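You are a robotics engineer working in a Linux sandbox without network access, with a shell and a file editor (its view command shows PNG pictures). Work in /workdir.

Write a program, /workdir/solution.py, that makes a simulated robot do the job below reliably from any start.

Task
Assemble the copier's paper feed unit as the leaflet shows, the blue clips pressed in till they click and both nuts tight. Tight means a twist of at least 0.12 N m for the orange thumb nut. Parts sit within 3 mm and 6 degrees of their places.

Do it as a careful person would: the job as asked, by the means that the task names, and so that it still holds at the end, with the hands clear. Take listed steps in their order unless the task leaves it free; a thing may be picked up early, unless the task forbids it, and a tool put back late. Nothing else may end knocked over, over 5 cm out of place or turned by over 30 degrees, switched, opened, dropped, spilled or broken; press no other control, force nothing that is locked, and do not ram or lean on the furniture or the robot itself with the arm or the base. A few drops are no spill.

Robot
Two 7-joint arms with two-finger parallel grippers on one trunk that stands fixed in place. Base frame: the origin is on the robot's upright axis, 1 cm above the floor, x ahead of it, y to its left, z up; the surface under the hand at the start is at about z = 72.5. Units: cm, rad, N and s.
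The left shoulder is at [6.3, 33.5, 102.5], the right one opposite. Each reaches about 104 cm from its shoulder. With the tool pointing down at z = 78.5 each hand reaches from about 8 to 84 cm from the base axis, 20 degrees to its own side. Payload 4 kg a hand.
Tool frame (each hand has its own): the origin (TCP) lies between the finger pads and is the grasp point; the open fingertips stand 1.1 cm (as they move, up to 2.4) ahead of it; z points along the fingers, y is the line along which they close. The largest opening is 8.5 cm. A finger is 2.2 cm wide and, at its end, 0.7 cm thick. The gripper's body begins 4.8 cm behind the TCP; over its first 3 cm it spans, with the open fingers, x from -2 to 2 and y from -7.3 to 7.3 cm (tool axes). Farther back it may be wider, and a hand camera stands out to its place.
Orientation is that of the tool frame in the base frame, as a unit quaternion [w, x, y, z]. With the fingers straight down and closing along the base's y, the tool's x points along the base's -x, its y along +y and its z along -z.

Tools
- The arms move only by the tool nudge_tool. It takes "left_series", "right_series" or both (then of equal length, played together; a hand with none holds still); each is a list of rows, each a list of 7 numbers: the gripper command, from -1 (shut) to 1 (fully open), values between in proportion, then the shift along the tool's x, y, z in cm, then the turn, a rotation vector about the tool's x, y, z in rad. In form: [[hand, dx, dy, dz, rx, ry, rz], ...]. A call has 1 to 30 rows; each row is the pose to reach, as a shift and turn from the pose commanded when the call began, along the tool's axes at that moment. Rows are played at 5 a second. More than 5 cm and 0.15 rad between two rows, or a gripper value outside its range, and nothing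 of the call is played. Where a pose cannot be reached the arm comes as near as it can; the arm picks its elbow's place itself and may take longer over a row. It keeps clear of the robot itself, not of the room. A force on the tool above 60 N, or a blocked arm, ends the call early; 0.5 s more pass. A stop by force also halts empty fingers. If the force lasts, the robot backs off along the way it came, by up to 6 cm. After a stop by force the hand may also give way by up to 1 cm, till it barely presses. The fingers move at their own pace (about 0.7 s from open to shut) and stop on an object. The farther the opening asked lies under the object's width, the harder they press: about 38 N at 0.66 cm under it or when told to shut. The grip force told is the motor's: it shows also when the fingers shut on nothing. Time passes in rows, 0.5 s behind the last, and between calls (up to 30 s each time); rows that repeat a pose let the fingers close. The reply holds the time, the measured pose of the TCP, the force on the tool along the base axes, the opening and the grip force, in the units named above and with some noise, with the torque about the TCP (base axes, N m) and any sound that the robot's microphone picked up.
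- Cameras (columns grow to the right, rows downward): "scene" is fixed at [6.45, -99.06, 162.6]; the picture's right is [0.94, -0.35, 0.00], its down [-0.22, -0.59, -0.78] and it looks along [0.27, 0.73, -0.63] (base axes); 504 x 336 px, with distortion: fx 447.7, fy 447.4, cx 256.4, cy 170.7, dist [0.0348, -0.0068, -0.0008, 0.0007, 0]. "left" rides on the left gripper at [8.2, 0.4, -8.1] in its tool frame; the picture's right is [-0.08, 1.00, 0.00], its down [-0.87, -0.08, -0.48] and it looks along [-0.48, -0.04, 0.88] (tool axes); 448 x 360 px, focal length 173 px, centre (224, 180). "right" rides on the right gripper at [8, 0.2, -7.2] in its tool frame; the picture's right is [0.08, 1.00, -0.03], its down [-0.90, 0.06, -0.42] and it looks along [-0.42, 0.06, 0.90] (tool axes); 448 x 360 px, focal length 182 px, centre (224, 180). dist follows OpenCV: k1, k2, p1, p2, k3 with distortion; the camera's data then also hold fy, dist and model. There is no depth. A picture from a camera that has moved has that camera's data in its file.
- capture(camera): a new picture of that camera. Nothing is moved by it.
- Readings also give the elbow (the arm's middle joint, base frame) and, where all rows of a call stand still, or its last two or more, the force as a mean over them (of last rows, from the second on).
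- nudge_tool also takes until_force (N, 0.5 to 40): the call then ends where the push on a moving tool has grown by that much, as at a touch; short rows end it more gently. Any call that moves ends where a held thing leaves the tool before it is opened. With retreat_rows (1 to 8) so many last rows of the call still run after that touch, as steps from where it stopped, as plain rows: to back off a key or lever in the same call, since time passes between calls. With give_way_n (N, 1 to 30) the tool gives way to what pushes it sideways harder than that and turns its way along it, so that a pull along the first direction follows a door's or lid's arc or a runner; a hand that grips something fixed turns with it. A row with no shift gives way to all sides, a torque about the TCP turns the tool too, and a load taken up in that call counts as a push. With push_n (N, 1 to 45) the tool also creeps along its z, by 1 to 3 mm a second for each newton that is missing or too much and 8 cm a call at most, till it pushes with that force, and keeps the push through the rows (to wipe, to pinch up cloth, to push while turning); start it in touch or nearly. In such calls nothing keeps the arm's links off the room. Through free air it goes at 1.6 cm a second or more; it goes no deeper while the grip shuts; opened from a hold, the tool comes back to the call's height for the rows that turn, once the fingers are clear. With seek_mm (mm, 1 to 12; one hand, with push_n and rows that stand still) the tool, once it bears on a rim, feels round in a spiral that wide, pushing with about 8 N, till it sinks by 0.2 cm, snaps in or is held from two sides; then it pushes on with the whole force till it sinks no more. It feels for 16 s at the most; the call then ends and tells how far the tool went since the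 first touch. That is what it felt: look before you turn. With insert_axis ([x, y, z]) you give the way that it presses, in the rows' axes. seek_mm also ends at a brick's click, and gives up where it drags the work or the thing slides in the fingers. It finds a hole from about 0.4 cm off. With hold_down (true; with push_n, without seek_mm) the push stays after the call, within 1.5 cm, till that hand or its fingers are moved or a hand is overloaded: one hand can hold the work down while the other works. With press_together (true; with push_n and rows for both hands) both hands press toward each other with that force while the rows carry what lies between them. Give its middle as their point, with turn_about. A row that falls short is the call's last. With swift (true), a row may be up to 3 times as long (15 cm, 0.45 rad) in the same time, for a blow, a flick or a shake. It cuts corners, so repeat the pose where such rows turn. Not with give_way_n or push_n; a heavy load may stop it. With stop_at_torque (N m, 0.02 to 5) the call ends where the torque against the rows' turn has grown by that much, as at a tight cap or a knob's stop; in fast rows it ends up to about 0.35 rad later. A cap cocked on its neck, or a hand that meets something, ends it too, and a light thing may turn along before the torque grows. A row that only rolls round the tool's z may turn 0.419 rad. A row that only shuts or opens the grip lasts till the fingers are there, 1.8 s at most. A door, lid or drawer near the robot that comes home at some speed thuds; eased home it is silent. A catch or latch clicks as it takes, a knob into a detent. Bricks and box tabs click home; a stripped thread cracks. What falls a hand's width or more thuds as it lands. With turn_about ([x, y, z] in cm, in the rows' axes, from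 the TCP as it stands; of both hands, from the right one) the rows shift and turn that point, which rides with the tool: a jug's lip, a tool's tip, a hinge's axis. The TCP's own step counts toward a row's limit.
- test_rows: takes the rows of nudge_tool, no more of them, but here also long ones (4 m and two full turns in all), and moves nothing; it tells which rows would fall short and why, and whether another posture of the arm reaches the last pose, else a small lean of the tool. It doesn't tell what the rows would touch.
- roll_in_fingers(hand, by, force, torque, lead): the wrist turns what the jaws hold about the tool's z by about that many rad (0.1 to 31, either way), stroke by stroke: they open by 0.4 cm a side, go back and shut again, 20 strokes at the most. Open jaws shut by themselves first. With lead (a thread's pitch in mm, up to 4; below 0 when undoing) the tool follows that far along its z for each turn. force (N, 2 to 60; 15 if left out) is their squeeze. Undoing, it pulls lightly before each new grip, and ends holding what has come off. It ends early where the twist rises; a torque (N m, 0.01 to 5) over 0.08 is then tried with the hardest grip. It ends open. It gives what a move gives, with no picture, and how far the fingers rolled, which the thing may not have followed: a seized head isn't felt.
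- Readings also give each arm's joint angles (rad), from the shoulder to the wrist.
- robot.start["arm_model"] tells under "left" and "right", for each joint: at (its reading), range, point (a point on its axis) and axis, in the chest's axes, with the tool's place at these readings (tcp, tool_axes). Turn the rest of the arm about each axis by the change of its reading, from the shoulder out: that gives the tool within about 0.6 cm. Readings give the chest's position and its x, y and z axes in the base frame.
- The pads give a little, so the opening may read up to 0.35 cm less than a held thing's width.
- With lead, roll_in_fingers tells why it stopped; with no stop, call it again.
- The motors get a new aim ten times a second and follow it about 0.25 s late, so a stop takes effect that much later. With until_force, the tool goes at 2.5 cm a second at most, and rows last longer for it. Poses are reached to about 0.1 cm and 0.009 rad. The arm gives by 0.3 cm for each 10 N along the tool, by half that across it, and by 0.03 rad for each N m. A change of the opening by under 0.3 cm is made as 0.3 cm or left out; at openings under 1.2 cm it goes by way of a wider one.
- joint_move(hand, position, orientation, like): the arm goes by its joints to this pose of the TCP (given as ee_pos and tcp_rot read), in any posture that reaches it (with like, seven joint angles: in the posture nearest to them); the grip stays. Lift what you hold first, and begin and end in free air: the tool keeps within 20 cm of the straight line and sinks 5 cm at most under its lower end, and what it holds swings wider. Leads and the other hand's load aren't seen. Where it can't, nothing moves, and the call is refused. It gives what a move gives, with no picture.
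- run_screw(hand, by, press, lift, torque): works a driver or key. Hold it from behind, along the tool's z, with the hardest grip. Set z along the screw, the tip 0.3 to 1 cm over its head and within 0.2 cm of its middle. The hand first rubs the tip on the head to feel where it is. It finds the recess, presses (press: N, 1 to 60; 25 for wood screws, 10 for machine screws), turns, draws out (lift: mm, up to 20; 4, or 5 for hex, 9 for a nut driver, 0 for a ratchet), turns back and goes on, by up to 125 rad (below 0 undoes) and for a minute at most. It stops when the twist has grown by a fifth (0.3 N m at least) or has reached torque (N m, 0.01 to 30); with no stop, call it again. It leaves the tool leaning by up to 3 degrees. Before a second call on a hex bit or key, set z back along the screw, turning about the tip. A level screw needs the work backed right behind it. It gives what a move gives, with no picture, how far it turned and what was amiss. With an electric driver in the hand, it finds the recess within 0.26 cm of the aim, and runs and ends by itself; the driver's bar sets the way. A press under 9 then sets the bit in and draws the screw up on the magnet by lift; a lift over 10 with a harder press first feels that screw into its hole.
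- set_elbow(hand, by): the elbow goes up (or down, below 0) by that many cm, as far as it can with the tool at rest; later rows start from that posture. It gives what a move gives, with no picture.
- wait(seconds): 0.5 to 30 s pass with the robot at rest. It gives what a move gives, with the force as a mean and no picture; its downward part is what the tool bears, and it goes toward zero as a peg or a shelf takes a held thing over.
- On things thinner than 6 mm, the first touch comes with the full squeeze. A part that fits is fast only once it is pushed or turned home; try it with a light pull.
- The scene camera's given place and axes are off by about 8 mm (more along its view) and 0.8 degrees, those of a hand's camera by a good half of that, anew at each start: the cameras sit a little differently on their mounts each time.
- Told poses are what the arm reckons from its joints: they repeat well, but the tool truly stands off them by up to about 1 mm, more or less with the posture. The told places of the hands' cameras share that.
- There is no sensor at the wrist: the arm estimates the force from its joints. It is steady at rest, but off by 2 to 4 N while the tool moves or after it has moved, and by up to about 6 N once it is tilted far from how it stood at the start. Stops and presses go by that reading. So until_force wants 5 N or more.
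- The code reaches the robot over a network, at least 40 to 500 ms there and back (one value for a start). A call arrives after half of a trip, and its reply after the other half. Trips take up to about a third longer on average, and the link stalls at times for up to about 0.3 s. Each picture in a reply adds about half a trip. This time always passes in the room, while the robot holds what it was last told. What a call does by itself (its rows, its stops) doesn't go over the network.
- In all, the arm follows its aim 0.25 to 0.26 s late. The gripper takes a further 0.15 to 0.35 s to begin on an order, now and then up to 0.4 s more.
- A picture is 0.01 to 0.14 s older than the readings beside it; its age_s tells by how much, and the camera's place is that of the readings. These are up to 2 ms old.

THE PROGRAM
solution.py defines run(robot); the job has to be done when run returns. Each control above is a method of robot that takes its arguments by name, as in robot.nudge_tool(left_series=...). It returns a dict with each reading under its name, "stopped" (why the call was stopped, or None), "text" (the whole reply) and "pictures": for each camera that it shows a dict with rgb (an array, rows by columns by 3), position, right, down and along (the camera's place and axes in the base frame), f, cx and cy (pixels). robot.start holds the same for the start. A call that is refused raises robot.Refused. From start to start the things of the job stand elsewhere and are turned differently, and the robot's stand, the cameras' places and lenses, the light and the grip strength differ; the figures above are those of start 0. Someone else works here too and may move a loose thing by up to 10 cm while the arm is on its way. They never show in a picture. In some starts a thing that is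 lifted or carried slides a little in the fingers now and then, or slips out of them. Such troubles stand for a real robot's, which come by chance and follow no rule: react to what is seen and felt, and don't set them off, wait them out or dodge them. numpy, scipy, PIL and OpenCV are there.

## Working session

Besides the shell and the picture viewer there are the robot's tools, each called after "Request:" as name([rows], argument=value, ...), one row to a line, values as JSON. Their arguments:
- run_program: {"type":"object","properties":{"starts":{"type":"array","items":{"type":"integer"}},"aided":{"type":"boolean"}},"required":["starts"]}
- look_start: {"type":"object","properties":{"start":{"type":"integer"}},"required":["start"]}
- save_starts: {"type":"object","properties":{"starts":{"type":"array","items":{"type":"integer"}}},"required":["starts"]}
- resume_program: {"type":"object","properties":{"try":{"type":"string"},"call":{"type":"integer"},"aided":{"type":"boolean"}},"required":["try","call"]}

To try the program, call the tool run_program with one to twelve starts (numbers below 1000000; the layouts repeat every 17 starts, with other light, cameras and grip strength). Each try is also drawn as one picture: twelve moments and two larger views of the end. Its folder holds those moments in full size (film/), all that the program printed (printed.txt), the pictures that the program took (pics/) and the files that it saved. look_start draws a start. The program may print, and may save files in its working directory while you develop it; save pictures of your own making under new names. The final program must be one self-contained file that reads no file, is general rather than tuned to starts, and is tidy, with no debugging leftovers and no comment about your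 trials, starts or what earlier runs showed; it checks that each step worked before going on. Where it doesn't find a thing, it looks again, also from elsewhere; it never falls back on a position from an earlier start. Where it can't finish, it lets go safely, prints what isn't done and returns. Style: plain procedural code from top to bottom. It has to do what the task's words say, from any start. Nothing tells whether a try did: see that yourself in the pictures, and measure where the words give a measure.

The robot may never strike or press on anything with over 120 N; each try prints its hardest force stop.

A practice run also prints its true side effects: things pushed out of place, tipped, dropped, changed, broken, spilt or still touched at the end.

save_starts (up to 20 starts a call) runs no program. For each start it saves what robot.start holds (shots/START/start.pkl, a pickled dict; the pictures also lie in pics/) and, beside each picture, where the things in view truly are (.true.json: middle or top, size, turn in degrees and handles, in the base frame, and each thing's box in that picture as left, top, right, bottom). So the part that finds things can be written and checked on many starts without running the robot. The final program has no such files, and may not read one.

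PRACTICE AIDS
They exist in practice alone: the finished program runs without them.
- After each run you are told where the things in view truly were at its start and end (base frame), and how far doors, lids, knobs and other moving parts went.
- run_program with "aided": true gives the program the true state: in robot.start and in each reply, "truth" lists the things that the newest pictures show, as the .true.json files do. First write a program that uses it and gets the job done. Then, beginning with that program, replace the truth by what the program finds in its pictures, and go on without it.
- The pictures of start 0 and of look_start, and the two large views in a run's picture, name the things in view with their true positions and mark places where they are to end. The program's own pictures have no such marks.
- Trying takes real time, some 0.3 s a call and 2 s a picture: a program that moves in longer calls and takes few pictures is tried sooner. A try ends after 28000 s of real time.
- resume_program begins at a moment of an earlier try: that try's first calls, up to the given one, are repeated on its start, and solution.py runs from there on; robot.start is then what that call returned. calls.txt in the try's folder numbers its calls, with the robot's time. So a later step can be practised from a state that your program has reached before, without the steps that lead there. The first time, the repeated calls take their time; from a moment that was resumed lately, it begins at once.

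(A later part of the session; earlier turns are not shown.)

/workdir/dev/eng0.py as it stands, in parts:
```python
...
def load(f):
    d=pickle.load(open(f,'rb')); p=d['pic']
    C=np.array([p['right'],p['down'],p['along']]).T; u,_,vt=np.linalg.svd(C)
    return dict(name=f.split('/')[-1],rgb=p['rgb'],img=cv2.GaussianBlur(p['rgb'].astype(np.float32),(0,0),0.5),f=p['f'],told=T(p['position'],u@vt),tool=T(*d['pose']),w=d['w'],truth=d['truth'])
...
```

```bash
cd /workdir && cat src/s1_geom.py && cat src/s4_find.py
```

```text
"""Assembles the copier's paper feed unit. Units: cm, rad, N. Poses are 4 x 4 matrices.

The frame's own axes: x to the robot's right, y away from the robot, z up from the board.
"""
from itertools import islice, product
from types import SimpleNamespace as Record

import cv2
import numpy as np
from numpy.linalg import inv, norm
from scipy.spatial.transform import Rotation

X, Y, Z = np.eye(3)
DOWN = np.diag([-1.0, 1.0, -1.0, 1.0])
job = Record()


# ---------------------------------------------------------------- poses

def unit(v):
    return v / np.maximum(norm(v, axis=-1, keepdims=True), 1e-12)


def shift(v):
    pose = np.eye(4)
    pose[:3, 3] = v
    return pose


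def turn(v):
    pose = np.eye(4)
    pose[:3, :3] = cv2.Rodrigues(np.array(v, float))[0]
    return pose


def nudged(x):
    return shift(x[:3]) @ turn(x[3:6])


def at(pose):
    return pose[:3, 3].copy()


def attitude(pose):
    return shift(-at(pose)) @ pose


def turned(pose, v):
    """The pose turned about base axes through its own origin."""
    return shift(at(pose)) @ turn(v) @ attitude(pose)


def turn_of(pose):
    return Rotation.from_matrix(pose[:3, :3]).as_rotvec()


def swing(a, b):
    """The shortest turn that takes direction a to direction b."""
    return unit(np.cross(a, b)) * np.arctan2(norm(np.cross(a, b)), a @ b)


def heading(v):
    return np.arctan2(v[1], v[0])


def apply(pose, points):
    return np.asarray(points, float) @ pose[:3, :3].T + pose[:3, 3]


def grid(*axes):
    return np.stack(np.meshgrid(*axes, indexing="ij"), -1).reshape(-1, len(axes)).astype(float)


def span(half, step):
    return np.arange(-round(half / step), round(half / step) + 1) * step


# ---------------------------------------------------------------- shapes

def prism(colour, corners, low, high, axis=2):
    """A convex solid: its planes, and its edges as (start, end, one face's normal, the other's)."""
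    corners = np.asarray(corners, float)
    low, high = sorted((low, high))

    def lift(flat, height):
        return np.roll(np.c_[flat, np.full(len(flat), height)], axis + 1, 1)

    along = np.roll(corners, -1, 0) - corners
    side = lift(unit(along[:, ::-1] * [1, -1]), 0.0)
    side *= np.sign(side[0] @ lift(corners - corners.mean(0), 0.0)[0])
    up, foot, top = lift(0 * corners, 1.0), lift(corners, low), lift(corners, high)
    edges = [(foot, np.roll(foot, -1, 0), side, -up), (top, np.roll(top, -1, 0), side, up),
             (foot, top, side, np.roll(side, 1, 0))]
    return Record(colour=colour, normals=np.r_[side, up[:1], -up[:1]], offsets=np.r_[(side * foot).sum(1), high, -low],
                  edges=np.vstack([np.stack(e, 1) for e in edges]))


def box(colour, x0, x1, y0, y1, z0, z1):
    return prism(colour, [(x0, y0), (x1, y0), (x1, y1), (x0, y1)], z0, z1)


def slab(colour, x, y, z0, z1):
    return box(colour, -x, x, -y, y, z0, z1)


def rod(colour, radius, low, high, axis=2, centre=(0, 0), sides=24):
    angle = np.arange(sides) * 2 * np.pi / sides
    return prism(colour, centre + radius * np.c_[np.cos(angle), np.sin(angle)], low, high, axis)


def hole(radius, face, centre=(0, 0)):
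    return rod("hole", radius, face * 1.01, face * 1.02, centre=centre, sides=16)


def outside(shape, points):
    """How far each point lies outside the shape; below zero inside."""
    return np.maximum.reduceat(points @ shape.normals.T - shape.offsets, shape.first, axis=1).min(1)


def blocked(shape, points, eye, margin=-0.003):
    """Whether the shape cuts the line of sight from each point to the eye."""
    height = points @ shape.normals.T - shape.offsets - margin
    rate = (eye - points) @ shape.normals.T + 1e-12
    cut = -height / rate
    enter = np.maximum.reduceat(np.where(rate < 0, cut, 0), shape.first, axis=1)
    leave = np.minimum.reduceat(np.where(rate > 0, cut, 1), shape.first, axis=1)
    return (enter < leave).any(1)


def make_shape(solids, gap, scale=1.0):
    """Joins solids and sets points along the edges of the whole."""
    shape = Record(normals=np.vstack([s.normals for s in solids]),
                   offsets=scale * np.concatenate([s.offsets for s in solids]),
                   first=np.cumsum([0] + [len(s.offsets) for s in solids[:-1]]))
    start, end, one, other = np.vstack([s.edges for s in solids]).transpose(1, 0, 2)
    length = norm(end - start, axis=1)
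    count = np.maximum(1, np.round(length / gap)).astype(int)
    edge = np.repeat(np.arange(len(count)), count)
    share = np.concatenate([(np.arange(c) + 0.5) / c for c in count])[:, None]
    points = scale * (start[edge] * (1 - share) + end[edge] * share)
    filled = sum(outside(shape, points + 0.004 * (a * one[edge] + b * other[edge])) < 0
                 for a, b in ((1, 1), (1, -1), (-1, 1)))
    real = filled % 2 == 0
    edge = edge[real]
    shape.points, shape.hollow, shape.one, shape.other = points[real], filled[real] == 2, one[edge], other[edge]
    shape.steps = scale * ((end - start) / count[:, None])[edge]
    shape.smooth = (shape.one * shape.other).sum(1) > 0.8
    shape.colours = np.repeat([s.colour for s in solids], [len(s.edges) for s in solids])[edge]
    shape.corners = scale * np.unique(start, axis=0)
    shape.low, shape.high = shape.corners.min(0), shape.corners.max(0)
    shape.by_colour = {}
    for colour in {s.colour for s in solids}:
        same = [s for s in solids if s.colour == colour]
        shape.by_colour[colour] = shape if len(same) == len(solids) else make_shape(same, 10, scale)
    return shape


SIDES = (-1, 1)
WALL_X, WALL_TOP, SLOT_Y, SLOT_FLOOR, STUD_X, POST_TOP, STUD_TOP = 9.5, 4.8, 2.4, 2.4, 6.8, 5.45, 6.7
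SLOTS = [(a * WALL_X, b * SLOT_Y) for a in SIDES for b in SIDES]
SEATS = {  # where the parts go, in the leaflet's order
    "spring": [(0, -SLOT_Y, 1.2)],
    "pad": [(0, -SLOT_Y, 2.1)],
    "bearing": [(x, y, 3.3) for x, y in SLOTS],
    "green shaft": [(0, -SLOT_Y, 3.8)],
    "black shaft": [(0, SLOT_Y, 3.8)],
    "clip": [(x, y, 5.22) for x, y in SLOTS],
    "guide": [(0, 0, 6.03)],
    "nut": [(a * STUD_X, 0, 6.6) for a in SIDES],
}
LONG, ROUND = ("green shaft", "black shaft", "guide"), ("spring", "nut")


def frame_solids():
    solids = [slab("steel", 12.8, 5.2, 0, 0.6), rod("black", 0.34, 0.6, 1.4, centre=(0, -SLOT_Y), sides=12)]
    for a in SIDES:
        wall = a * (WALL_X - 0.4), a * (WALL_X + 0.4)
        solids += [box("black", *wall, -4.8, 4.8, 0.6, SLOT_FLOOR),
                   box("black", *wall, -1.54, 1.54, SLOT_FLOOR, WALL_TOP),
                   box("black", a * 2.05, a * 2.4, -SLOT_Y - 1.3, -SLOT_Y + 1.3, 0.6, 2.3),
                   rod("steel", 0.52, 0.6, POST_TOP, centre=(a * STUD_X, 0), sides=6),
                   rod("steel", 0.25, POST_TOP, STUD_TOP, centre=(a * STUD_X, 0), sides=12)]
        for b in SIDES:
            solids += [box("black", *wall, b * 3.26, b * 4.8, SLOT_FLOOR, WALL_TOP),
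                       box("black", a * 1.51, a * 2.05, b * 0.95 - SLOT_Y, b * 1.3 - SLOT_Y, 0.6, 2.3)]
    return solids


def fixture_solids():
    """The wooden blocks, rests and strips on the board."""
    solids = [box("wood", -4.2, -3.8, -11.2, -10.8, 0, 0.9), box("wood", 2.8, 5.2, -11.6, -10.4, 0, 0.8)]
    solids += [box("wood", x - 0.5, x + 0.5, 0.6, 3.2, 0, 0.9) for x in (-29.2, -19.6)]
    for a in SIDES:
        solids += [box("wood", -6, 6, a * 5.2, a * 5.9, 0, 0.5), box("wood", a * 12.8, a * 13.6, -3, 3, 0, 0.5)]
        solids += [box("wood", a * (x - 0.4), a * (x + 0.4), 8.2, 10.8, 0, 3.2) for x in (19.5, 34)]
        solids += [box("wood", a * (x - 0.7), a * (x + 0.7), y - 0.25, y + 0.25, 0, 0.5)
                   for x in (18.5, 24) for y in (-3.8, -6.25)]
    return solids


def room_solids():
    """The board, the table and the leaflet on its stand."""
    return [box("wood", -40, 40, -18.4, 15.5, -3, 0), slab("wood", 90, 60, -30, -0.6),
            prism("white", [(18, -1), (38.5, 29), (48, -1)], -26.5, 26.5, 0)]


def shaft_solids(colour, rollers):
    solids = [rod("steel", 0.4, -10.75, 11.7, 0, sides=16), rod("white", 2.35, 10.75, 11.35, 0, sides=32)]
    solids += [rod("steel", 0.65, a * 8.3, a * 8.65, 0, sides=16) for a in SIDES]
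    return solids + [rod(colour, 1.29, low, high, 0) for low, high in rollers]


def part_solids():
    bearing = [slab("white", 0.46, 0.8, -0.9, 0.1)]
    for a in SIDES:
        bearing += [box("white", -0.46, 0.46, a * 0.445, a * 0.8, 0.1, 0.9),
                    box("white", a * 0.46, a * 0.755, -1.1, 1.1, -0.9, 0.1)]
        bearing += [box("white", a * 0.46, a * 0.755, b * 0.445, b * 1.1, 0.1, 0.9) for b in SIDES]
    return {
        "spring": [rod("steel", 0.66, -0.6, 0.6), hole(0.48, 0.6), hole(0.48, -0.6)],
        "pad": [slab("black", 2.0, 0.9, -0.3, 0.2), slab("cork", 1.8, 0.8, 0.2, 0.3)],
        "bearing": bearing,
        "green shaft": shaft_solids("green", [(-1.68, 1.68)]),
        "black shaft": shaft_solids("black", [(-5.33, -3.08), (3.08, 5.33)]),
        "clip": [slab("blue", 0.68, 1.5, -0.42, -0.06), slab("blue", 0.57, 0.88, -0.06, 0.96),
                 slab("blue", 0.36, 0.78, -0.96, -0.42)],
        "guide": [slab("grey", 8.2, 1.5, -0.58, -0.17), slab("grey", 3.98, 0.19, -0.17, 0.58)]
                 + [hole(0.27, -0.16, (a * STUD_X, 0)) for a in SIDES],
        "nut": [rod("orange", 0.99, -0.25, 0.74, sides=32), rod("orange", 0.65, -0.74, -0.25),
                hole(0.28, 0.74), hole(0.28, -0.74)],
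    }


def fingertip(opening):
    """How far the fingertips stand ahead of the TCP."""
    return np.sqrt(5.75 ** 2 - (opening / 2 - 0.57) ** 2) - 3.3


def finger_solids(opening):
    tip, inner = fingertip(opening), opening / 2
    return [box("black", -1.07, 0.9, a * inner, a * (inner + 0.75), tip - 3.75, tip - 0.05) for a in SIDES]


def hand_solids(opening):
    tip, inner = fingertip(opening), opening / 2
    solids = [box("black", -2.0, 2.0, -3.8, 3.8, -10.3, -5.0), rod("black", 4.0, -14, -9.5, sides=12)]
    for a in SIDES:
        def side(corners, half):
            return prism("black", np.array(corners) * [a, 1], -half, half, 0)
        solids += [box("black", -1.1, 1.1, a * inner, a * (inner + 0.8), tip - 3.75, tip),
                   box("black", -0.8, 0.8, a * (inner + 0.8), a * (inner + 1.45), tip - 3.75, tip - 1.2),
                   side([(inner + 0.1, tip - 3.75), (inner + 1.4, tip - 3.2), (inner + 3.2, tip - 4.7),
                         (7.0, -5.8 - 0.65 * inner), (3.0, -9.0), (inner + 0.1, tip - 5.0)], 1.35),
                   side([(inner + 0.15, tip - 3.85), (inner + 1.35, tip - 3.85), (2.0, -7.8), (0.6, -7.8)], 1.95)]
    return solids


def arm_solids(opening, lens):
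    """The gripper with its camera and the wrist behind it."""
    return hand_solids(opening) + [
        box("black", -5.3, -2, -2, 2, -12, -8.2), box("white", 0, 8, -4.6, 4.6, -18, -12.5),
        box("black", 3, lens[0] + 2.4, lens[1] - 1.6, lens[1] + 1.6, -12.5, lens[2] + 0.3),
        rod("white", 5.0, -36, -13, sides=8)]


# ---------------------------------------------------------------- finding the parts

CELL = 0.15
MAP_X, MAP_Y = span(54, CELL), span(25, CELL) - 3
UPRIGHT, ON_HEAD, ON_END, ON_SIDE = 0 * X, np.pi * X, np.pi / 2 * X, np.pi / 2 * Y
RESTS = {  # how each kind can lie, best first, with the turn about the vertical after which it looks the same
    "spring": [(UPRIGHT, 0), (ON_END, np.pi)],
    "pad": [(UPRIGHT, np.pi), (ON_END, 2 * np.pi), (ON_HEAD, np.pi)],
    "bearing": [(UPRIGHT, np.pi), (ON_END, 2 * np.pi), (ON_SIDE, 2 * np.pi), (ON_HEAD, np.pi)],
    "green shaft": [(UPRIGHT, 2 * np.pi)],
    "black shaft": [(UPRIGHT, 2 * np.pi)],
    "clip": [(UPRIGHT, np.pi), (1.68 * Y, 2 * np.pi), (ON_HEAD, np.pi), (2.11 * X, 2 * np.pi)],
    "guide": [(UPRIGHT, np.pi)],
    "nut": [(UPRIGHT, 0), (ON_END, 2 * np.pi), (ON_HEAD, 0)],
}
CUES = {  # what gives a kind away from above: a likeness, the solids that have it and their height; the least match
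    "green shaft": ("green", "green", 3.0, 6.0),
    "black shaft": ("black", "black", 3.0, 6.0),
    "guide": ("pale", "grey", 1.2, 15.0),
    "clip": ("blue", "blue", 0.8, 0.8),
    "nut": ("orange", "orange", 1.0, 1.2),
    "pad": ("warm", "cork", 1.3, 6.0),
    "bearing": ("glint", "white", 1.3, 2.8),
    "spring": ("glint", "steel", 0.8, 1.0),
}


def edge_maps(view, colour):
    """For 16 outward directions: how much each pixel looks like an edge, or like the rim of a colour."""
    if ("edges", colour) not in view.maps:
        image = view.image if colour is None else likeness(view, colour)
        gx, gy = (cv2.Sobel(image, cv2.CV_32F, d, 1 - d) / 8 for d in (1, 0))
        slopes = [cv2.addWeighted(gx, np.cos(a), gy, np.sin(a), 0) for a in np.arange(8) * np.pi / 8]
        if colour is None:
            strength = np.sqrt(np.einsum("kijc,kijc->kij", slopes, slopes) / 3)
            strength = np.maximum(strength - np.roll(strength, 4, 0), 0)
            maps = np.tile(strength / (strength + 7), (2, 1, 1))
        else:
            maps = np.clip(3 * np.r_[slopes, -np.array(slopes)], 0, 1)
        view.maps["edges", colour] = np.pad((255 * maps).astype(np.uint8), ((0, 0), (40, 40), (40, 40)))
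    return view.maps["edges", colour]


def match(shape, pose, view, offsets, screens):
    """How well the shape matches the picture when it is shifted by each offset: about its matching outline, in cm."""
    to_camera = inv(camera(view))
    edge = outline(shape, view, to_camera @ pose, screens)
    middle = apply(to_camera, at(pose))
    moves = pixels(view, apply(to_camera, at(pose) + offsets)) - pixels(view, middle)
    reach = min(int(np.abs(moves).max()) + 1, 40)
    u, v = np.round(edge.uv).astype(int).T + 40 - reach
    weight = (edge.length * middle[2] / view.f).astype(np.float32)
    score = np.zeros((2 * reach + 1,) * 2, np.float32)
    for colour in [None] + [c for c in set(edge.colours) if likeness(view, c) is not None]:
        k = weight > 0 if colour is None else edge.rim & (edge.colours == colour)
        windows = np.lib.stride_tricks.sliding_window_view(edge_maps(view, colour), score.shape, (1, 2))
        direction = np.round(heading(edge.normal[k].T) * 8 / np.pi).astype(int) % 16
        score += np.tensordot(weight[k], windows[direction, v[k], u[k]], 1) / 255 - 0.25 * weight[k].sum()
    return sample(score, (moves + reach)[None])[0]


def refine(shape, pose, views, spread, reaches=(3, 2, 1.5), screens=()):
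    """The pose near a given one that fits the pictures best, its match, and the share of its outline that agrees."""
    def moved(x):
        return shift(x[:3]) @ turned(pose, x[3:])

    def trace(view, placed):
        return outline(shape, view, placed, screens)

    to_cameras = [inv(camera(view)) for view in views]
    x, agree = adjust([(view, trace) for view in views], lambda x: to_cameras @ moved(x), spread, reaches)
    score = np.mean([match(shape, moved(x), view, np.zeros((1, 3)), screens) for view in views])
    return Record(pose=moved(x), score=score, agree=agree.mean())


def best(fits):
    return max(fits, key=lambda fit: fit.score)


def neighbours(spot, radius, but=None):
    """The frame and the known parts near a spot."""
    return [thing for thing in [job.frame] + job.parts if thing is not but
            and outside(thing.shape, apply(inv(thing.pose), [spot]))[0] < radius]


def sweep(shape, poses, views, offsets, screens=()):
    """Each pose, shifted by the offset at which it matches best."""
    scores = [sum(match(shape, pose, view, offsets, screens) for view in views) for pose in poses]
    return [Record(pose=shift(offsets[s.argmax()]) @ pose, score=s.max()) for pose, s in zip(poses, scores)]


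def clutter(shape, pose, view, screens):
    """The share of a part's surroundings that is neither plain board nor a known thing."""
    angle, eye = np.arange(24) * np.pi / 12, at(camera(view))
    ring = at(pose) + (shape.high.max() * 1.4 + 0.6) * np.c_[np.cos(angle), np.sin(angle), 0 * angle]
    for screen in screens:
        ring = ring[~blocked(screen.shape, apply(inv(screen.pose), 2 * ring - eye), apply(inv(screen.pose), eye), 0.3)]
    seen = apply(inv(camera(view)), ring)
    u, v = pixels(view, seen[in_sight(view, seen, 0.3)]).astype(int).T
    return np.maximum(likeness(view, "pale"), likeness(view, "black"))[v, u].sum() / len(angle)


def recognise(kind, spot, views, radius=1.0):
    """The best way to explain the pictures by a part of this kind that rests near the spot."""
    shape, screens, board = job.shapes[kind], neighbours(spot, 4), job.frame.pose[2, 3]
    offsets = grid(span(radius, 0.1), span(radius, 0.1), np.arange(-0.6, 1.1, 0.2))
    guesses = []
    for rest, period in RESTS[kind]:
        middle = shift([spot[0], spot[1], board - apply(turn(rest), shape.corners)[:, 2].min()])
        count = int(period / max(0.22 / shape.high.max(), 0.05)) + 1
        tried = sweep(shape, [middle @ turn(Z * k * period / count) @ turn(rest) for k in range(count)], views,
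                      offsets, screens)
        guesses += [t for k, t in enumerate(tried) if t is best([t, tried[k - 1], tried[(k + 1) % count]])]
    guesses = sorted(guesses, key=lambda guess: -guess.score)[:4]
    fit = best(refine(shape, guess.pose, views, [0.3, 0.3, 0.2, 1e-4, 1e-4, 0.2], (4, 3, 2, 1.5), screens)
               for guess in guesses)
    if kind != "spring":
        tilts = [turn(Z * k * np.pi / 3)[:3, 0] * 0.35 / shape.high.max() for k in range(6)]
        guesses += sweep(shape, [turned(guess.pose, tilt) for guess in guesses for tilt in tilts], views,
                         grid(*[span(0.4, 0.1)] * 3), screens)
        leaning = best(refine(shape, guess.pose, views, [0.3] * 6, (4, 3, 2, 2, 1.5), screens)
                       for guess in sorted(guesses, key=lambda guess: -guess.score)[:3])
        fit = leaning if leaning.score > 1.1 * fit.score + 0.2 else fit
    if CUES[kind][0] == "glint":
        fit.score -= 10 * min(clutter(shape, fit.pose, view, screens) for view in views)
    return Record(kind=kind, shape=shape, seat=None, slack=0.15, **vars(fit))


def clarity(view, points):
    """How well a picture shows each point: best from near and from above."""
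    seen = apply(inv(camera(view)), points)
    u, v = pixels(view, seen).T
    inside = ramp(np.minimum(np.minimum(v, view.centre[1] + 28 - v), view.centre[0] - abs(u - view.centre[0])), 0, 20)
    return inside * (20 * (camera(view)[2, 3] - points[:, 2]) / (seen ** 2).sum(1)) ** 3


def plan_map(views, colour, height):
    """A colour's likeness on a level above the board, seen from above."""
    points = apply(job.frame.pose, grid(MAP_X, MAP_Y, [height]))
    total, weights = 0, 1e-3
    for view in views:
        weight = clarity(view, points).reshape(len(MAP_X), -1)
        uv = pixels(view, apply(inv(camera(view)), points)).reshape(len(MAP_X), -1, 2)
        total, weights = total + weight * sample(likeness(view, colour), uv), weights + weight
    return (total / weights).astype(np.float32)


def covers(thing, spots, margin):
    """Which spots lie over or under a thing."""
    corners = apply(inv(job.frame.pose) @ thing.pose, thing.shape.corners)[:, :2].astype(np.float32)
    middle, size, angle = cv2.minAreaRect(corners)
    local = apply(turn(-Z * np.radians(angle)) @ inv(job.frame.pose @ shift([*middle, 0])), spots)
    return (abs(local[:, :2]) < np.array(size) / 2 + margin).all(1)


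def likely_spots(kind, views, count):
    """The places where the map looks most like a part of this kind and no known part lies."""
    cue, colour, height, _ = CUES[kind]
    body, cells = job.shapes[kind].by_colour[colour], apply(job.frame.pose, grid(MAP_X, MAP_Y, [height]))
    like = plan_map(views, cue, height)
    for thing in job.parts + [job.frame] * (cue in ("black", "pale", "glint")):
        if thing is job.frame or thing.seat is None or thing.kind == kind:
            like[covers(thing, cells, 0.5).reshape(like.shape)] = 0
    if cue == "glint":
        dull = np.maximum(plan_map(views, "pale", height), plan_map(views, "black", height))
        like *= 1 - cv2.dilate(cv2.morphologyEx(dull, cv2.MORPH_OPEN, np.ones((31, 1))), np.ones((3, 3)))
    size = span(body.high[:2].max() + 1.5, CELL)
    score = 0
    for yaw in np.arange(0, np.pi, 0.5 / body.high.max()):
        gap = outside(body, apply(turn(Z * yaw), grid(size, size, [body.low[2] * 0.7 + body.high[2] * 0.3])))
        inner, outer = gap < 0.05, (gap > 0.3) & (gap < 1.0)
        kernel = (inner / inner.sum() - outer / outer.sum()).reshape(len(size), -1)
        score = np.maximum(score, cv2.filter2D(like, -1, kernel))
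    score, spots = (score * ((MAP_Y > -22) & ((MAP_Y < 18) | (abs(MAP_X[:, None]) > 24)))).ravel(), []
    while len(spots) < count and score.max() > 0.04:
        spots.append(cells[score.argmax()])
        score[norm(cells - spots[-1], axis=1) < max(1.5, body.high.max() + 0.3)] = 0
    return spots


def clearest(views, spot):
    ranked = sorted(((clarity(view, spot[None])[0], view) for view in views), key=lambda pair: -pair[0])
    return [view for clear, view in ranked[:3] if clear >= 0.1 * ranked[0][0]]


def take_stock(views, spots=None):
    """Adds to the known parts those that are missing and show in the pictures."""
    for kind, (_, _, _, least) in CUES.items():
        missing = len(SEATS[kind]) - sum(part.kind == kind for part in job.parts)
        if missing and views:
            found = [recognise(kind, spot, clearest(views, spot))
                     for spot in spots or likely_spots(kind, views, missing + 2)]
            for part in sorted(found, key=lambda part: -part.score):
                if missing and part.score > least and not neighbours(at(part.pose), 0.25):
                    job.parts.append(part)
                    missing -= 1
            log("stock", kind, [round(float(p.score), 1) for p in found], missing)


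def look_at(arm, target, distance, asides=(0.0,), lean=0.0):
    """Pictures of a place, taken from the first side that the hand can reach; none if there is no such side."""
    make_room(arm)
    arm.opening = 8.5
    for more, yaw in product((0, -0.25, 0.25, -0.5, 0.5), (np.pi, arm.side * np.pi / 2, -arm.side * np.pi / 2, 0)):
        poses = [viewpoint(arm, target, yaw, lean + more, distance, aside) for aside in asides]
        if all(in_range(arm, pose) and hand_fits(arm, pose, 8.5, 0.8) for pose in poses) and try_travel(arm, poses[0]):
            return [snap(arm)] + [snap(arm) for pose in poses[1:] if try_travel(arm, pose)]
    return []


def survey():
    """Finds all the loose parts anew."""
    views = []
    for arm in job.arms[::-1]:
        for x, rows in ((7, (-17, -3, 11)), (21, (11, -3, -17)), (35, (-17, -3, 11))):
            for y in rows:
                views += look_at(arm, apply(job.frame.pose, [-arm.side * x, y, 0]), 22)
    job.parts = [part for part in job.parts if part.seat is not None]
    take_stock(views)


def nearest_arms(spot):
    return sorted(job.arms, key=lambda arm: norm(spot - arm.shoulder))


def look_closely(spot, distance, aside):
    """Two pictures of a spot, by the nearer hand if it can."""
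    for arm, farther in product(nearest_arms(spot), (0, 3, 7)):
        views = look_at(arm, spot, distance + farther, (-aside, aside))
        if views:
            return views
    return []


def loose(kind):
    return [part for part in job.parts if part.kind == kind and part.seat is None]


def forget(part):
    job.parts, job.last_seen = [other for other in job.parts if other is not part], at(part.pose)


def inspect(part):
    """Looks closely at a loose part and gives it as it lies now."""
    views = look_closely(at(part.pose), 15.5 + 0.3 * part.shape.high.max(), 0.15 if part.kind == "spring" else 0.28)
    forget(part)
    seen = views and recognise(part.kind, at(part.pose), views)
    log("inspect", part.kind, job.count, seen and (apply(inv(job.frame.pose), at(seen.pose)).round(2).tolist(), rest_of(seen), round(float(np.degrees(np.arccos(seen.pose[2, 2])))), round(float(seen.score), 1), round(float(seen.agree), 2), truly(seen)))
    if not seen or seen.score < CUES[part.kind][3]:
        raise Setback(f"the {part.kind} is not where it was")
    job.parts.append(seen)
    return seen


def search(kind):
    """Looks for a missing part: round where it was last seen, then everywhere, then closely inside the frame."""
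    spot = job.last_seen * [1, 1, 0] + Z * job.frame.pose[2, 3]
    if job.setbacks < 3:
        take_stock([view for ahead in (-6, 6) for view in look_closely(spot + X * ahead, 23, 0.25)])
    if not loose(kind):
        survey()
    if not loose(kind):
        views = [view for spot in apply(job.frame.pose, grid([-7, 7], [-6, 0], [0]))
                 for view in look_closely(spot, 21, 0.2)]
        take_stock(views, list(apply(job.frame.pose, grid(span(12, 2), span(4, 2), [1]))))
    if not loose(kind):
        raise Setback(f"no {kind} is to be seen")
```

```bash
cd /workdir && cat dev/dbg.py dev/ed.py dev/lib.py dev/t_joints.py dev/t_plan.py; ls runs | tail -20; ls shots; df -h . | tail -1
```

```text
import pickle, time
np.set_printoptions(suppress=True, linewidth=170, precision=3)
job.count = 0
job.tag = ""
def log(*a):
    with open("log.txt", "a") as f: print("%.0f c%d" % (job.reply.get("clock", 0), job.calls), *[round(float(x), 2) if isinstance(x, (float, np.floating)) else x for x in a], file=f)
def snap(arm):
    r = job.robot.capture(camera=arm.name)
    job.count += 1
    job.truth = r.get("truth") or []
    pickle.dump(dict(pic=r["pictures"][arm.name], truth=job.truth, tag=job.tag, reply={k: v for k, v in job.reply.items() if k not in ("pictures", "truth")},
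                     arm={k: v for k, v in vars(arm).items() if k not in ("held", "shapes")}, frame=(job.frame.pose, job.scale),
                     held=arm.held and {k: v for k, v in vars(arm.held).items() if k not in ("shape", "views")},
                     parts=[{k: v for k, v in vars(p).items() if k not in ("shape", "views")} for p in job.parts]), open("v%03d.pkl" % job.count, "wb"))
    v = make_view(arm, r["pictures"][arm.name]); v.n = job.count
    return v
job.calls = 0
class Counted:
    def __init__(self, robot): self.r = robot; self.start = robot.start; self.Refused = robot.Refused
    def __getattr__(self, name):
        def f(**kw):
            job.calls += 1
            r = getattr(self.r, name)(**kw)
            if name in ("nudge_tool", "roll_in_fingers", "wait"):
                h = kw.get("hand") or ("left" if "left_series" in kw else "right")
                opts = {k: v for k, v in kw.items() if "series" not in k}
                extra = {k: v for k, v in r.items() if v and not k.startswith(("left_", "right_", "chest")) and "joints allow" not in k and k not in ("text", "clock", "pictures", "truth") and not k.startswith("stopped ")}
                if "as was asked" in extra.get("stopped", ""): extra["stopped"] = "touch"
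                with open("moves.txt", "a") as o:
                    print(job.calls, r.get("clock"), h[0], name[:5], len(kw.get(h + "_series", [])), opts or "", np.round(apply(inv(job.frame.pose), r[h + "_ee_pos"]), 2), "F", r[h + "_wrist_force"], "w", r[h + "_gripper_width"], r[h + "_gripper_force"], extra or "", file=o)
            elif name == "test_rows" and "fall short" in r["text"]:
                with open("moves.txt", "a") as o: print(job.calls, "test", r["text"][:170], file=o)
            return r
        return f

def checkpoint(tag):
    job.tag = tag
    log("==", tag, "cpu", round(time.process_time()))
NAMES={'pad spring':'spring','cork separation pad':'pad','white bearing':'bearing','green pick roller shaft':'green shaft','black transport roller shaft':'black shaft','paper guide':'guide','blue bearing clip':'clip','orange thumb nut':'nut'}
def truly(p):
    mid = apply(p.pose, (p.shape.low + p.shape.high) / 2)
    ts = [t for t in job.truth if NAMES.get(t["name"]) == p.kind]
    if not ts: return "T?"
    t = min(ts, key=lambda t: norm(t["centre"] - mid))
    return "T%s t%d" % ((t["centre"] - mid).round(1).tolist(), t["tilt"])
_survey, _run = survey, run
def survey():
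    tag, job.tag = job.tag, "survey"; _survey(); job.tag = tag
def run(robot):
    _run(Counted(robot))
    log("END", [k for k in SEATS if open_seats(k)])
    if "extra" in globals(): extra()
def peek(arm):
    snap(arm)
    return [(t["name"][:6], np.round(apply(inv(job.frame.pose), t["centre"]), 1).tolist(), int(t["yaw"]), int(t["tilt"])) for t in job.truth if ("nut" in t["name"] and norm(t["centre"] - at(arm.pose)) < 6) or "guide" in t["name"]]
def sub(f,a,b,n=1):
    f='/workdir/src/'+[x for x in __import__('os').listdir('/workdir/src') if x.startswith(f)][0]
    s=open(f).read(); assert s.count(a)>=1,(f,a); open(f,'w').write(s.replace(a,b) if n==0 else s.replace(a,b,n))
def put(f,name,text):
    """replace def name(...) by text"""
    f='/workdir/src/'+[x for x in __import__('os').listdir('/workdir/src') if x.startswith(f)][0]
    s=open(f).read(); a=s.index('\ndef %s('%name)+1; b=s.find('\n\n\n',a); b=len(s) if b<0 else b+3
    open(f,'w').write(s[:a]+(text.strip('\n')+('\n\n\n' if s[b-3:b]=='\n\n\n' else '\n') if text else '')+s[b:])
import os; os.environ['OPENBLAS_NUM_THREADS']='1'
import glob,pickle,json,time,sys
for _f in sorted(glob.glob('/workdir/src/s*.py')): exec(compile(open(_f).read(),_f,'exec'))
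np.set_printoptions(suppress=True,linewidth=170,precision=3)
def sheet(ims,cols,out,W=None,H=None):
    W=W or max(i.shape[1] for i in ims); H=H or max(i.shape[0] for i in ims)
    o=np.zeros((H*((len(ims)+cols-1)//cols),W*cols,3),np.uint8)
    for k,i in enumerate(ims):
        s=min(W/i.shape[1],H/i.shape[0]); i=cv2.resize(i,(max(1,int(i.shape[1]*s)),max(1,int(i.shape[0]*s))),interpolation=cv2.INTER_AREA if s<1 else cv2.INTER_CUBIC)
        o[k//cols*H:k//cols*H+i.shape[0],k%cols*W:k%cols*W+i.shape[1]]=i
    cv2.imwrite(out,o[...,::-1])
def draw(v,items,s=4,crop=8,text=None,bare=False):
    im=cv2.resize(np.clip(v.image,0,255).astype(np.uint8),None,fx=s,fy=s,interpolation=cv2.INTER_CUBIC); allp=[]
    if bare: v=Record(**{**vars(v),'hand':make_shape([box('black',90,91,90,91,90,91)],10)})
    for shape,pose in items:
        e=outline(shape,v,inv(camera(v))@pose); allp.append(pixels(v,apply(inv(camera(v))@pose,shape.corners)))
        for p,k in zip(e.uv,e.rim): cv2.circle(im,tuple(np.round(((p+.5)*s-.5)*16).astype(int)),16,(255,0,0) if k else (0,255,0),-1,cv2.LINE_AA,4)
    if crop and allp:
        p=np.vstack(allp); lo=np.clip(p.min(0)-crop,0,[440,350]); hi=np.maximum(p.max(0)+crop,lo+8); im=im[int(lo[1]*s):int(hi[1]*s),int(lo[0]*s):int(hi[0]*s)]
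    im=im[::-1,::-1].copy()
    if text: cv2.putText(im,text,(2,int(im.shape[1]/14)),0,im.shape[1]/450,(255,0,255),max(1,int(im.shape[1]/250)),cv2.LINE_AA)
    return im
def q2T(p,q):
    M=shift(p); M[:3,:3]=Rotation.from_quat(np.roll(q,-1)).as_matrix(); return M
NAMES={'pad spring':'spring','cork separation pad':'pad','white bearing':'bearing','green pick roller shaft':'green shaft','black transport roller shaft':'black shaft','paper guide':'guide','blue bearing clip':'clip','orange thumb nut':'nut'}
def set_scale(pose,s):
    if abs(getattr(job,'_s',0)-s)>1e-3:
        job._s=s; set_frame(pose,s)
        job.shapes={k:make_shape(v,0.25 if 'shaft' in k or k=='guide' else 0.14,s) for k,v in part_solids().items()}
    job.frame.pose=job.room.pose=job.fixtures.pose=pose
def loadv(f,arms=None):
    d=pickle.load(open(f,'rb')); job.reply=d['reply']; set_scale(*d['frame']); arm=Record(**{'failed':[],**d['arm']},shapes={})
    v=make_view(arm,d['pic']); v.d=d; v.tag=d['tag']; v.n=int(f[-7:-4])
    job.parts=[Record(**p,shape=job.shapes[p['kind']]) for p in d['parts']]
    arm.held=d['held'] and Record(**d['held'],shape=job.shapes[d['held']['kind']])
    return v
def load_run(d,tag):
    out=[]
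    for f in sorted(glob.glob(d+'/v*.pkl')):
        if pickle.load(open(f,'rb'))['tag']==tag: out.append(loadv(f))
        elif out: break
    return out
def truths(views):
    T={}
    for v in views:
        for t in v.d['truth']:
            if t['name'] in NAMES: T[(NAMES[t['name']],)+tuple(t['centre'])]=t
    return T
def log(*a): print(*a)
from lib import *
d,a,b=sys.argv[1],int(sys.argv[2]),int(sys.argv[3]); last=None
for f in sorted(glob.glob('../runs/'+d+'/v*.pkl'))[a-1:b]:
    D=pickle.load(open(f,'rb')); n=D['arm']['name']; r=D['reply']; q=np.array(r[n+'_joint angles'])
    if last is None or abs(q-last).max()>.5: print(f[-7:-4],int(r['clock']),n[0],q.round(1),'elb',np.round(r[n+'_elbow']),'tcp',np.round(r[n+'_ee_pos']),'lean %.1f'%lean_of(D['arm']['pose'])); last=q
from lib import *
class R:
    Refused=KeyError
    def test_rows(s,**k): return dict(text='')
import lib; lib.make_room=lambda a:0
for d in sys.argv[1:]:
    V=load_run(d,'survey'); T=truths(V); job.parts=[]; t=time.time(); take_stock(V); job.robot=R(); job.setbacks=0; job.arms=[V[-1].arm,V[0].arm]
    print(d,len(job.parts),time.time()-t)
    for p in job.parts:
        mid=apply(p.pose,(p.shape.low+p.shape.high)/2); e=min([norm(mid-k[1:]) for k in T if k[0]==p.kind],default=99); t=time.time()
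        plan=rest_of(p)==0 and plan_move(p,[(s,0) for s in open_seats(p.kind)],PINCHES[p.kind][:1],[0,-.2,.2]); how='direct' if plan else 'regrasp'
        plan=plan or plan_righting(p) or plan_shifting(p)
        print(' ',p.kind,'e%.2f s%.1f'%(e,p.score),rest_of(p),how,plan and (plan.arm.name,round(float(plan.width),2),at(inv(plan.grip)).round(2).tolist(),'%.2f %.2f'%(lean_of(p.pose@plan.grip),lean_of(plan.target@plan.grip))),'%.1fs'%(time.time()-t))
010_start3
011_start0
012_start0
012_start13
012_start16
012_start2
012_start5
012_start8
013_start0
013_start13
013_start17
013_start2
013_start22
013_start25
014_start0
014_start1
014_start13
014_start2
014_start5
014_start8
0
1
10
1000
1001
1002
1003
11
12
13
14
15
16
17
18
19
2
22
25
3
34
39
4
42
5
50004
50005
50006
50007
6
7
8
9
999008
999009
999010
999011
/dev/vda        252G  3.9G   78G   5% /
```

```bash
cd /workdir/dev && cat > /tmp/a.py <<'E'
import pickle, numpy as np
np.set_printoptions(suppress=True,precision=2,linewidth=170)
for s in list(range(20))+[22,25,34,39,42,1000,1001,1002,1003,50004,50005,50006,50007,999008,999009,999010,999011]:
    d=pickle.load(open(f'/workdir/shots/{s}/start.pkl','rb'))
    print(s,s%17,np.array(d['left_joint angles']),np.array(d['right_joint angles']),np.round(d['left_ee_pos']),np.round(d['right_ee_pos']))
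d=pickle.load(open(f'/workdir/shots/0/start.pkl','rb'))
print(d['arm_model'])
print([k for k in d])
E
python /tmp/a.py
```

```text
0 0 [ 0.52  0.67  1.1   1.37 -0.59  1.45 -2.58] [-0.31  0.54 -0.9   1.51  0.43  1.3   2.5 ] [ 56.  37. 100.] [ 50. -22. 100.]
1 1 [ 0.07  0.63 -0.67  1.28  0.38  1.35  2.42] [ 1.98 -0.57  1.42  1.67  0.56  1.57  2.55] [53. 11. 99.] [ 42. -35. 108.]
2 2 [-0.22  0.3  -0.5   1.48  0.15  1.4   2.85] [-0.15  0.53 -0.77  1.39  0.36  1.37  2.52] [ 47.  27. 107.] [ 51. -18. 102.]
3 3 [-0.28  0.46 -0.81  1.44  0.33  1.39  2.61] [-0.22  0.56 -0.84  1.49  0.43  1.28  2.48] [ 50.  22. 104.] [ 51. -19.  99.]
4 4 [ 0.63  0.56  1.05  1.41 -0.48  1.45 -2.73] [ 0.    0.37 -0.71  1.44  0.24  1.42  2.43] [ 54.  32. 103.] [ 44. -13. 106.]
5 5 [-0.26  0.54  0.51  1.35 -0.26  1.31 -2.37] [0.82 0.37 0.   1.38 0.   1.39 2.33] [49. 60. 99.] [ 38.   1. 105.]
6 6 [-0.2   0.49 -0.79  1.37  0.35  1.42  2.56] [-0.53  0.55 -1.17  1.49  0.5   1.44  2.48] [ 51.  20. 104.] [ 48. -25. 104.]
7 7 [ 0.27  0.36  0.55  1.53 -0.19  1.31 -2.84] [ 0.72  0.34 -0.08  1.43  0.03  1.38  2.33] [ 50.  38. 102.] [ 38.  -2. 105.]
8 8 [-0.37  0.54 -1.05  1.4   0.47  1.46  2.48] [-0.01  0.56 -0.67  1.33  0.34  1.36  2.49] [ 50.  22. 105.] [ 52. -15. 101.]
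9 9 [-0.29  0.62 -0.99  1.49  0.53  1.31  2.39] [-0.06  0.33 -0.68  1.51  0.21  1.38  2.5 ] [51. 20. 98.] [ 43. -15. 106.]
10 10 [-0.69  0.67 -1.46  1.55  0.66  1.52  2.36] [-0.    0.32 -0.62  1.5   0.19  1.38  2.51] [ 47.  28. 104.] [ 44. -15. 106.]
11 11 [-0.25  0.5  -0.84  1.44  0.37  1.37  2.54] [-0.35  0.44 -0.85  1.48  0.34  1.37  2.62] [ 50.  21. 103.] [ 49. -24. 104.]
12 12 [ 0.01  0.22 -0.47  1.54  0.1   1.4   2.65] [-0.39  0.6  -1.1   1.47  0.54  1.4   2.41] [ 42.  18. 107.] [ 50. -21. 102.]
13 13 [-0.14  0.3  -0.39  1.53  0.12  1.33  2.88] [ 0.    0.39 -0.72  1.44  0.26  1.41  2.41] [ 47.  27. 105.] [ 44. -12. 106.]
14 14 [ 0.26  0.35  0.61  1.64 -0.21  1.22 -2.76] [ 0.82  0.42 -0.02  1.46  0.01  1.27  2.3 ] [ 48.  40. 100.] [ 38.   2. 101.]
15 15 [ 0.58  0.5   1.03  1.55 -0.44  1.34 -2.64] [ 0.16  0.61 -0.54  1.23  0.3   1.39  2.47] [ 51.  36. 101.] [ 53. -10. 101.]
16 16 [-0.11  0.29 -0.38  1.44  0.11  1.43  2.88] [ 0.3   0.4  -0.38  1.38  0.15  1.39  2.46] [ 48.  26. 108.] [ 45.  -9. 105.]
17 0 [-0.27  0.33 -0.57  1.57  0.18  1.3   2.83] [-0.15  0.53 -0.76  1.39  0.36  1.37  2.52] [ 47.  27. 103.] [ 51. -18. 102.]
18 1 [ 0.44  0.46 -0.28  1.38  0.13  1.32  2.43] [-0.82  0.55 -1.45  1.53  0.54  1.54  2.52] [ 46.   5. 102.] [ 45. -31. 107.]
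19 2 [-0.34  0.47 -0.81  1.58  0.35  1.25  2.61] [ 0.14  0.61 -0.56  1.25  0.32  1.36  2.46] [ 49.  24. 100.] [ 53. -10. 100.]
22 5 [ 0.08  0.23  0.46  1.54 -0.1   1.4  -2.75] [ 0.87  0.44  0.    1.33 -0.    1.37  2.27] [ 45.  44. 107.] [ 37.   4. 103.]
25 8 [-0.23  0.47 -0.7   1.55  0.32  1.23  2.61] [-0.29  0.5  -0.81  1.54  0.37  1.27  2.56] [50. 22. 99.] [ 50. -22. 100.]
34 0 [-0.6   0.73 -1.5   1.49  0.72  1.58  2.28] [ 0.25  0.39 -0.43  1.37  0.16  1.42  2.46] [ 48.  25. 104.] [ 45. -10. 106.]
39 5 [-0.1   0.53  0.64  1.42 -0.32  1.3  -2.39] [ 0.83  0.38  0.01  1.39 -0.01  1.38  2.33] [50. 56. 99.] [ 38.   1. 105.]
42 8 [-0.55  0.58 -1.26  1.45  0.55  1.51  2.44] [-0.28  0.56 -0.9   1.5   0.45  1.29  2.47] [ 48.  25. 105.] [ 50. -20.  99.]
1000 14 [-0.07  0.42  0.65  1.44 -0.26  1.36 -2.42] [ 0.82  0.35  0.04  1.38 -0.01  1.41  2.35] [ 47.  55. 103.] [ 38.  -0. 106.]
1001 15 [ 2.13 -0.63  1.42  1.59  0.62  1.65  2.45] [ 0.44  0.41 -0.23  1.25  0.09  1.49  2.48] [ 44.  33. 109.] [ 46.  -7. 108.]
1002 16 [-0.54  0.52 -1.2   1.4   0.48  1.54  2.51] [-0.06  0.32 -0.69  1.44  0.2   1.45  2.51] [ 48.  25. 108.] [ 43. -15. 108.]
1003 0 [-0.76  0.56 -1.37  1.59  0.56  1.45  2.49] [-0.11  0.34 -0.75  1.52  0.23  1.37  2.48] [ 46.  29. 104.] [ 43. -16. 105.]
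50004 7 [ 0.35  0.27  0.81  1.53 -0.2   1.42 -2.67] [ 0.36  0.48 -0.38  1.43  0.18  1.26  2.39] [ 45.  43. 107.] [46. -6. 99.]
50005 8 [-0.69  0.57 -1.32  1.58  0.56  1.43  2.47] [-0.22  0.52 -0.8   1.48  0.38  1.31  2.53] [ 47.  28. 103.] [ 50. -20. 100.]
50006 9 [-0.27  0.5  -0.8   1.52  0.37  1.28  2.56] [-0.26  0.34 -0.93  1.52  0.27  1.41  2.46] [ 50.  22. 100.] [ 43. -17. 107.]
50007 10 [-0.29  0.56 -0.96  1.42  0.46  1.4   2.46] [-0.09  0.29 -0.7   1.45  0.19  1.47  2.54] [ 51.  20. 102.] [ 43. -16. 109.]
999008 3 [-0.17  0.49 -0.75  1.39  0.33  1.39  2.57] [-0.54  0.54 -1.18  1.48  0.5   1.45  2.49] [ 51.  20. 103.] [ 48. -25. 105.]
999009 4 [ 2.33 -0.84  1.23  1.51  0.83  1.87  2.19] [ 0.24  0.37 -0.44  1.29  0.15  1.52  2.48] [ 45.  30. 110.] [ 45. -10. 109.]
999010 5 [-0.21  0.47  0.56  1.4  -0.25  1.35 -2.36] [ 0.69  0.31 -0.1   1.44  0.03  1.39  2.35] [ 47.  59. 102.] [ 38.  -3. 106.]
999011 6 [-0.25  0.51 -0.84  1.43  0.38  1.37  2.53] [-0.35  0.44 -0.86  1.44  0.34  1.41  2.62] [ 50.  21. 102.] [ 49. -24. 105.]
{'left': {'at': [0.51766, 0.67178, 1.10148, 1.37218, -0.59341, 1.44775, -2.5789], 'range': [[-3.05433, 3.05433], [-2.19911, 2.19911], [-3.05433, 3.05433], [0.03491, 2.53073], [-3.05433, 3.05433], [-2.04204, 2.04204], [-3.05433, 3.05433]], 'point': [[6.0, 33.0, -12.84], [6.27, 33.47, 0.0], [17.96, 27.54, 16.47], [29.58, 20.59, 32.58], [47.35, 31.11, 29.69], [56.27, 36.68, 28.4], [56.3, 36.68, 11.66]], 'axis': [[0.0, 0.0, -1.0], [0.4948, 0.869, 0.0], [0.5408, -0.308, 0.7827], [-0.3828, 0.7385, 0.5551], [0.8409, 0.5273, -0.1216], [-0.5313, 0.8472, 0.0001], [0.0009, 0.0007, -1.0]], 'slides': [False, False, False, False, False, False, False], 'tcp': [56.31, 36.69, -2.55], 'tool_axes': [[-1.0, 0.0026, -0.0009], [0.0026, 1.0, 0.0007], [0.0009, 0.0007, -1.0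]]}, 'right': {'at': [-0.31032, 0.53634, -0.90129, 1.51268, 0.42953, 1.30114, 2.5035], 'range': [[-3.05433, 3.05433], [-2.19911, 2.19911], [-3.05433, 3.05433], [0.03491, 2.53073], [-3.05433, 3.05433], [-2.04204, 2.04204], [-3.05433, 3.05433]], 'point': [[6.0, -33.0, -12.84], [5.84, -33.51, 0.0], [15.88, -37.4, 18.08], [25.82, -40.18, 36.42], [41.68, -27.71, 31.12], [49.87, -21.62, 28.3], [49.87, -21.62, 11.55]], 'axis': [[0.0, 0.0, 1.0], [0.3054, 0.9522, 0.0], [-0.4865, 0.1561, -0.8596], [-0.4523, 0.7968, 0.4007], [-0.7745, -0.5737, 0.2666], [-0.5954, 0.8035, -0.0008], [-0.0003, 0.0007, 1.0]], 'slides': [False, False, False, False, False, False, False], 'tcp': [49.87, -21.63, -2.65], 'tool_axes': [[-1.0, 0.0003, -0.0003], [0.0003, 1.0, -0.0007], [0.0003, -0.0007, -1.0]]}}
['stopped', 'text', 'clock', 'left_ee_pos', 'left_tcp_rot', 'left_wrist_force', 'left_wrist_torque', 'left_gripper_width', 'left_gripper_force', 'left_joint angles', 'left_elbow', 'right_ee_pos', 'right_tcp_rot', 'right_wrist_force', 'right_wrist_torque', 'right_gripper_width', 'right_gripper_force', 'right_joint angles', 'right_elbow', 'chest position', 'chest axes', 'pictures', 'arm_model']
```

```bash
cd /workdir && grep -h "SETBACK" runs/014_start*/log.txt | cut -d' ' -f3- | sort | uniq -c; sed -n '/^46[0-9] /,/^482 /p' runs/014_start5/moves.txt | cut -c1-220 | head -30; grep -h " test " runs/014_start*/moves.txt | cut -d' ' -f2- | cut -c1-200 | sed 's/[0-9.]\+/N/g' | sort | uniq -c | sort -rn | head
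```

```text
      1 SETBACK the bearing did not go in
      1 SETBACK the bearing is not where it was
      1 SETBACK the bearing slipped
      1 SETBACK the black shaft slipped
      7 SETBACK the clip did not go in
      2 SETBACK the clip is not where it was
      1 SETBACK the clip slipped
      4 SETBACK the fingers met something beside the clip
      7 SETBACK the fingers missed the clip
      1 SETBACK the green shaft did not go in
      2 SETBACK the left hand fell short
      2 SETBACK the right hand fell short
460 617.4 r nudge 17  [60.86 -3.73 26.48] F [-0.5, 1.9, -0.9] w 2.27 0.1 
462 621.4 l nudge 12  [-12.   -10.74   7.03] F [-0.4, -1.5, -1.3] w 8.48 0.1 
465 622.7 l nudge 2  [-12.29 -19.35   7.03] F [-0.2, 0.2, -1.5] w 8.48 0.0 
468 629.2 l nudge 21  [-21.37 -14.81   6.22] F [-1.7, -1.2, 0.0] w 8.48 0.2 {'stopped': 'stopped in row 21 (left hand): the arm was blocked (upper arm on something outside); the commanded pose is now the measured one', '
469 630.9 l nudge 6  [-22.21 -15.2    7.5 ] F [-1.3, -0.6, -0.6] w 8.48 0.1 {'stopped': 'stopped in row 2 (left hand): the arm was blocked (upper arm on something outside); the commanded pose is now the measured one', 'l
470 632.2 l nudge 4  [-24.08 -15.     9.84] F [-2.0, -1.6, -0.4] w 8.48 0.0 {'hardest press of base, trunk or arm so far': '51 N', 'stops so far': 2}
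472 637.0 l nudge 20  [-12.03 -10.68   7.04] F [0.8, 1.0, -1.5] w 8.48 0.1 {'hardest press of base, trunk or arm so far': '51 N', 'stops so far': 2}
475 638.3 l nudge 2  [-12.36 -19.35   7.04] F [-0.2, -0.8, -1.9] w 8.48 0.0 {'hardest press of base, trunk or arm so far': '51 N', 'stops so far': 2}
478 645.2 l nudge 21  [-22.31 -15.     7.63] F [-0.6, -2.0, -0.5] w 8.48 0.3 {'stopped': 'stopped in row 21 (left hand): the arm was blocked (upper arm on something outside); the commanded pose is now the measured one', 
479 646.1 l nudge 6  [-22.53 -14.98   7.71] F [-1.7, -1.6, 1.0] w 8.48 0.1 {'stopped': 'stopped in row 2 (left hand): the arm was blocked (upper arm on something outside); the commanded pose is now the measured one', 'le
480 647.5 l nudge 4  [-24.37 -14.78   9.98] F [-0.6, -2.8, 1.4] w 8.48 0.1 {'hardest press of base, trunk or arm so far': '60 N', 'stops so far': 4}
482 650.2 l nudge 10  [-16.98 -20.94   8.29] F [-0.6, 1.0, -0.6] w 8.48 0.1 {'hardest press of base, trunk or arm so far': '60 N', 'stops so far': 4}
     25 test right hand would fall short: row N (row N: joint N at its end (N is at the shoulder); short by N cm and N rad; another posture of the arm reaches the last pose)
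     10 test right hand would fall short: row N, N, N, N, N (row N: joint N at its end (N is at the shoulder); short by N cm and N rad; another posture of the arm reaches the l
     10 test right hand would fall short: row N, N (row N: joint N at its end (N is at the shoulder); short by N cm and N rad; another posture of the arm reaches the last pose)
     10 test left hand would fall short: row N, N, N, N (row N: joint N at its end (N is at the shoulder); short by N cm and N rad; another posture of the arm reaches the last p
      8 test right hand would fall short: row N (row N: joint N, N at its end (N is at the shoulder); short by N cm and N rad; another posture of the arm reaches the last pose)
      7 test right hand would fall short: row N, N, N, N (row N: joint N at its end (N is at the shoulder); short by N cm and N rad; another posture of the arm reaches the last 
      6 test left hand would fall short: row N, N (row N: joint N, N at its end (N is at the shoulder); short by N cm and N rad; another posture of the arm reaches the last pose
      5 test right hand would fall short: row N, N, N, N, N, N, N (row N: joint N at its end (N is at the shoulder); short by N cm and N rad; another posture of the arm reaches 
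      4 test left hand would fall short: row N, N (row N: joint N at its end (N is at the shoulder); short by N cm and N rad; another posture of the arm reaches the last pose)
      3 test right hand would fall short: row N, N, N, N (row N: joint N, N at its end (N is at the shoulder); short by N cm and N rad; another posture of the arm reaches the la
```

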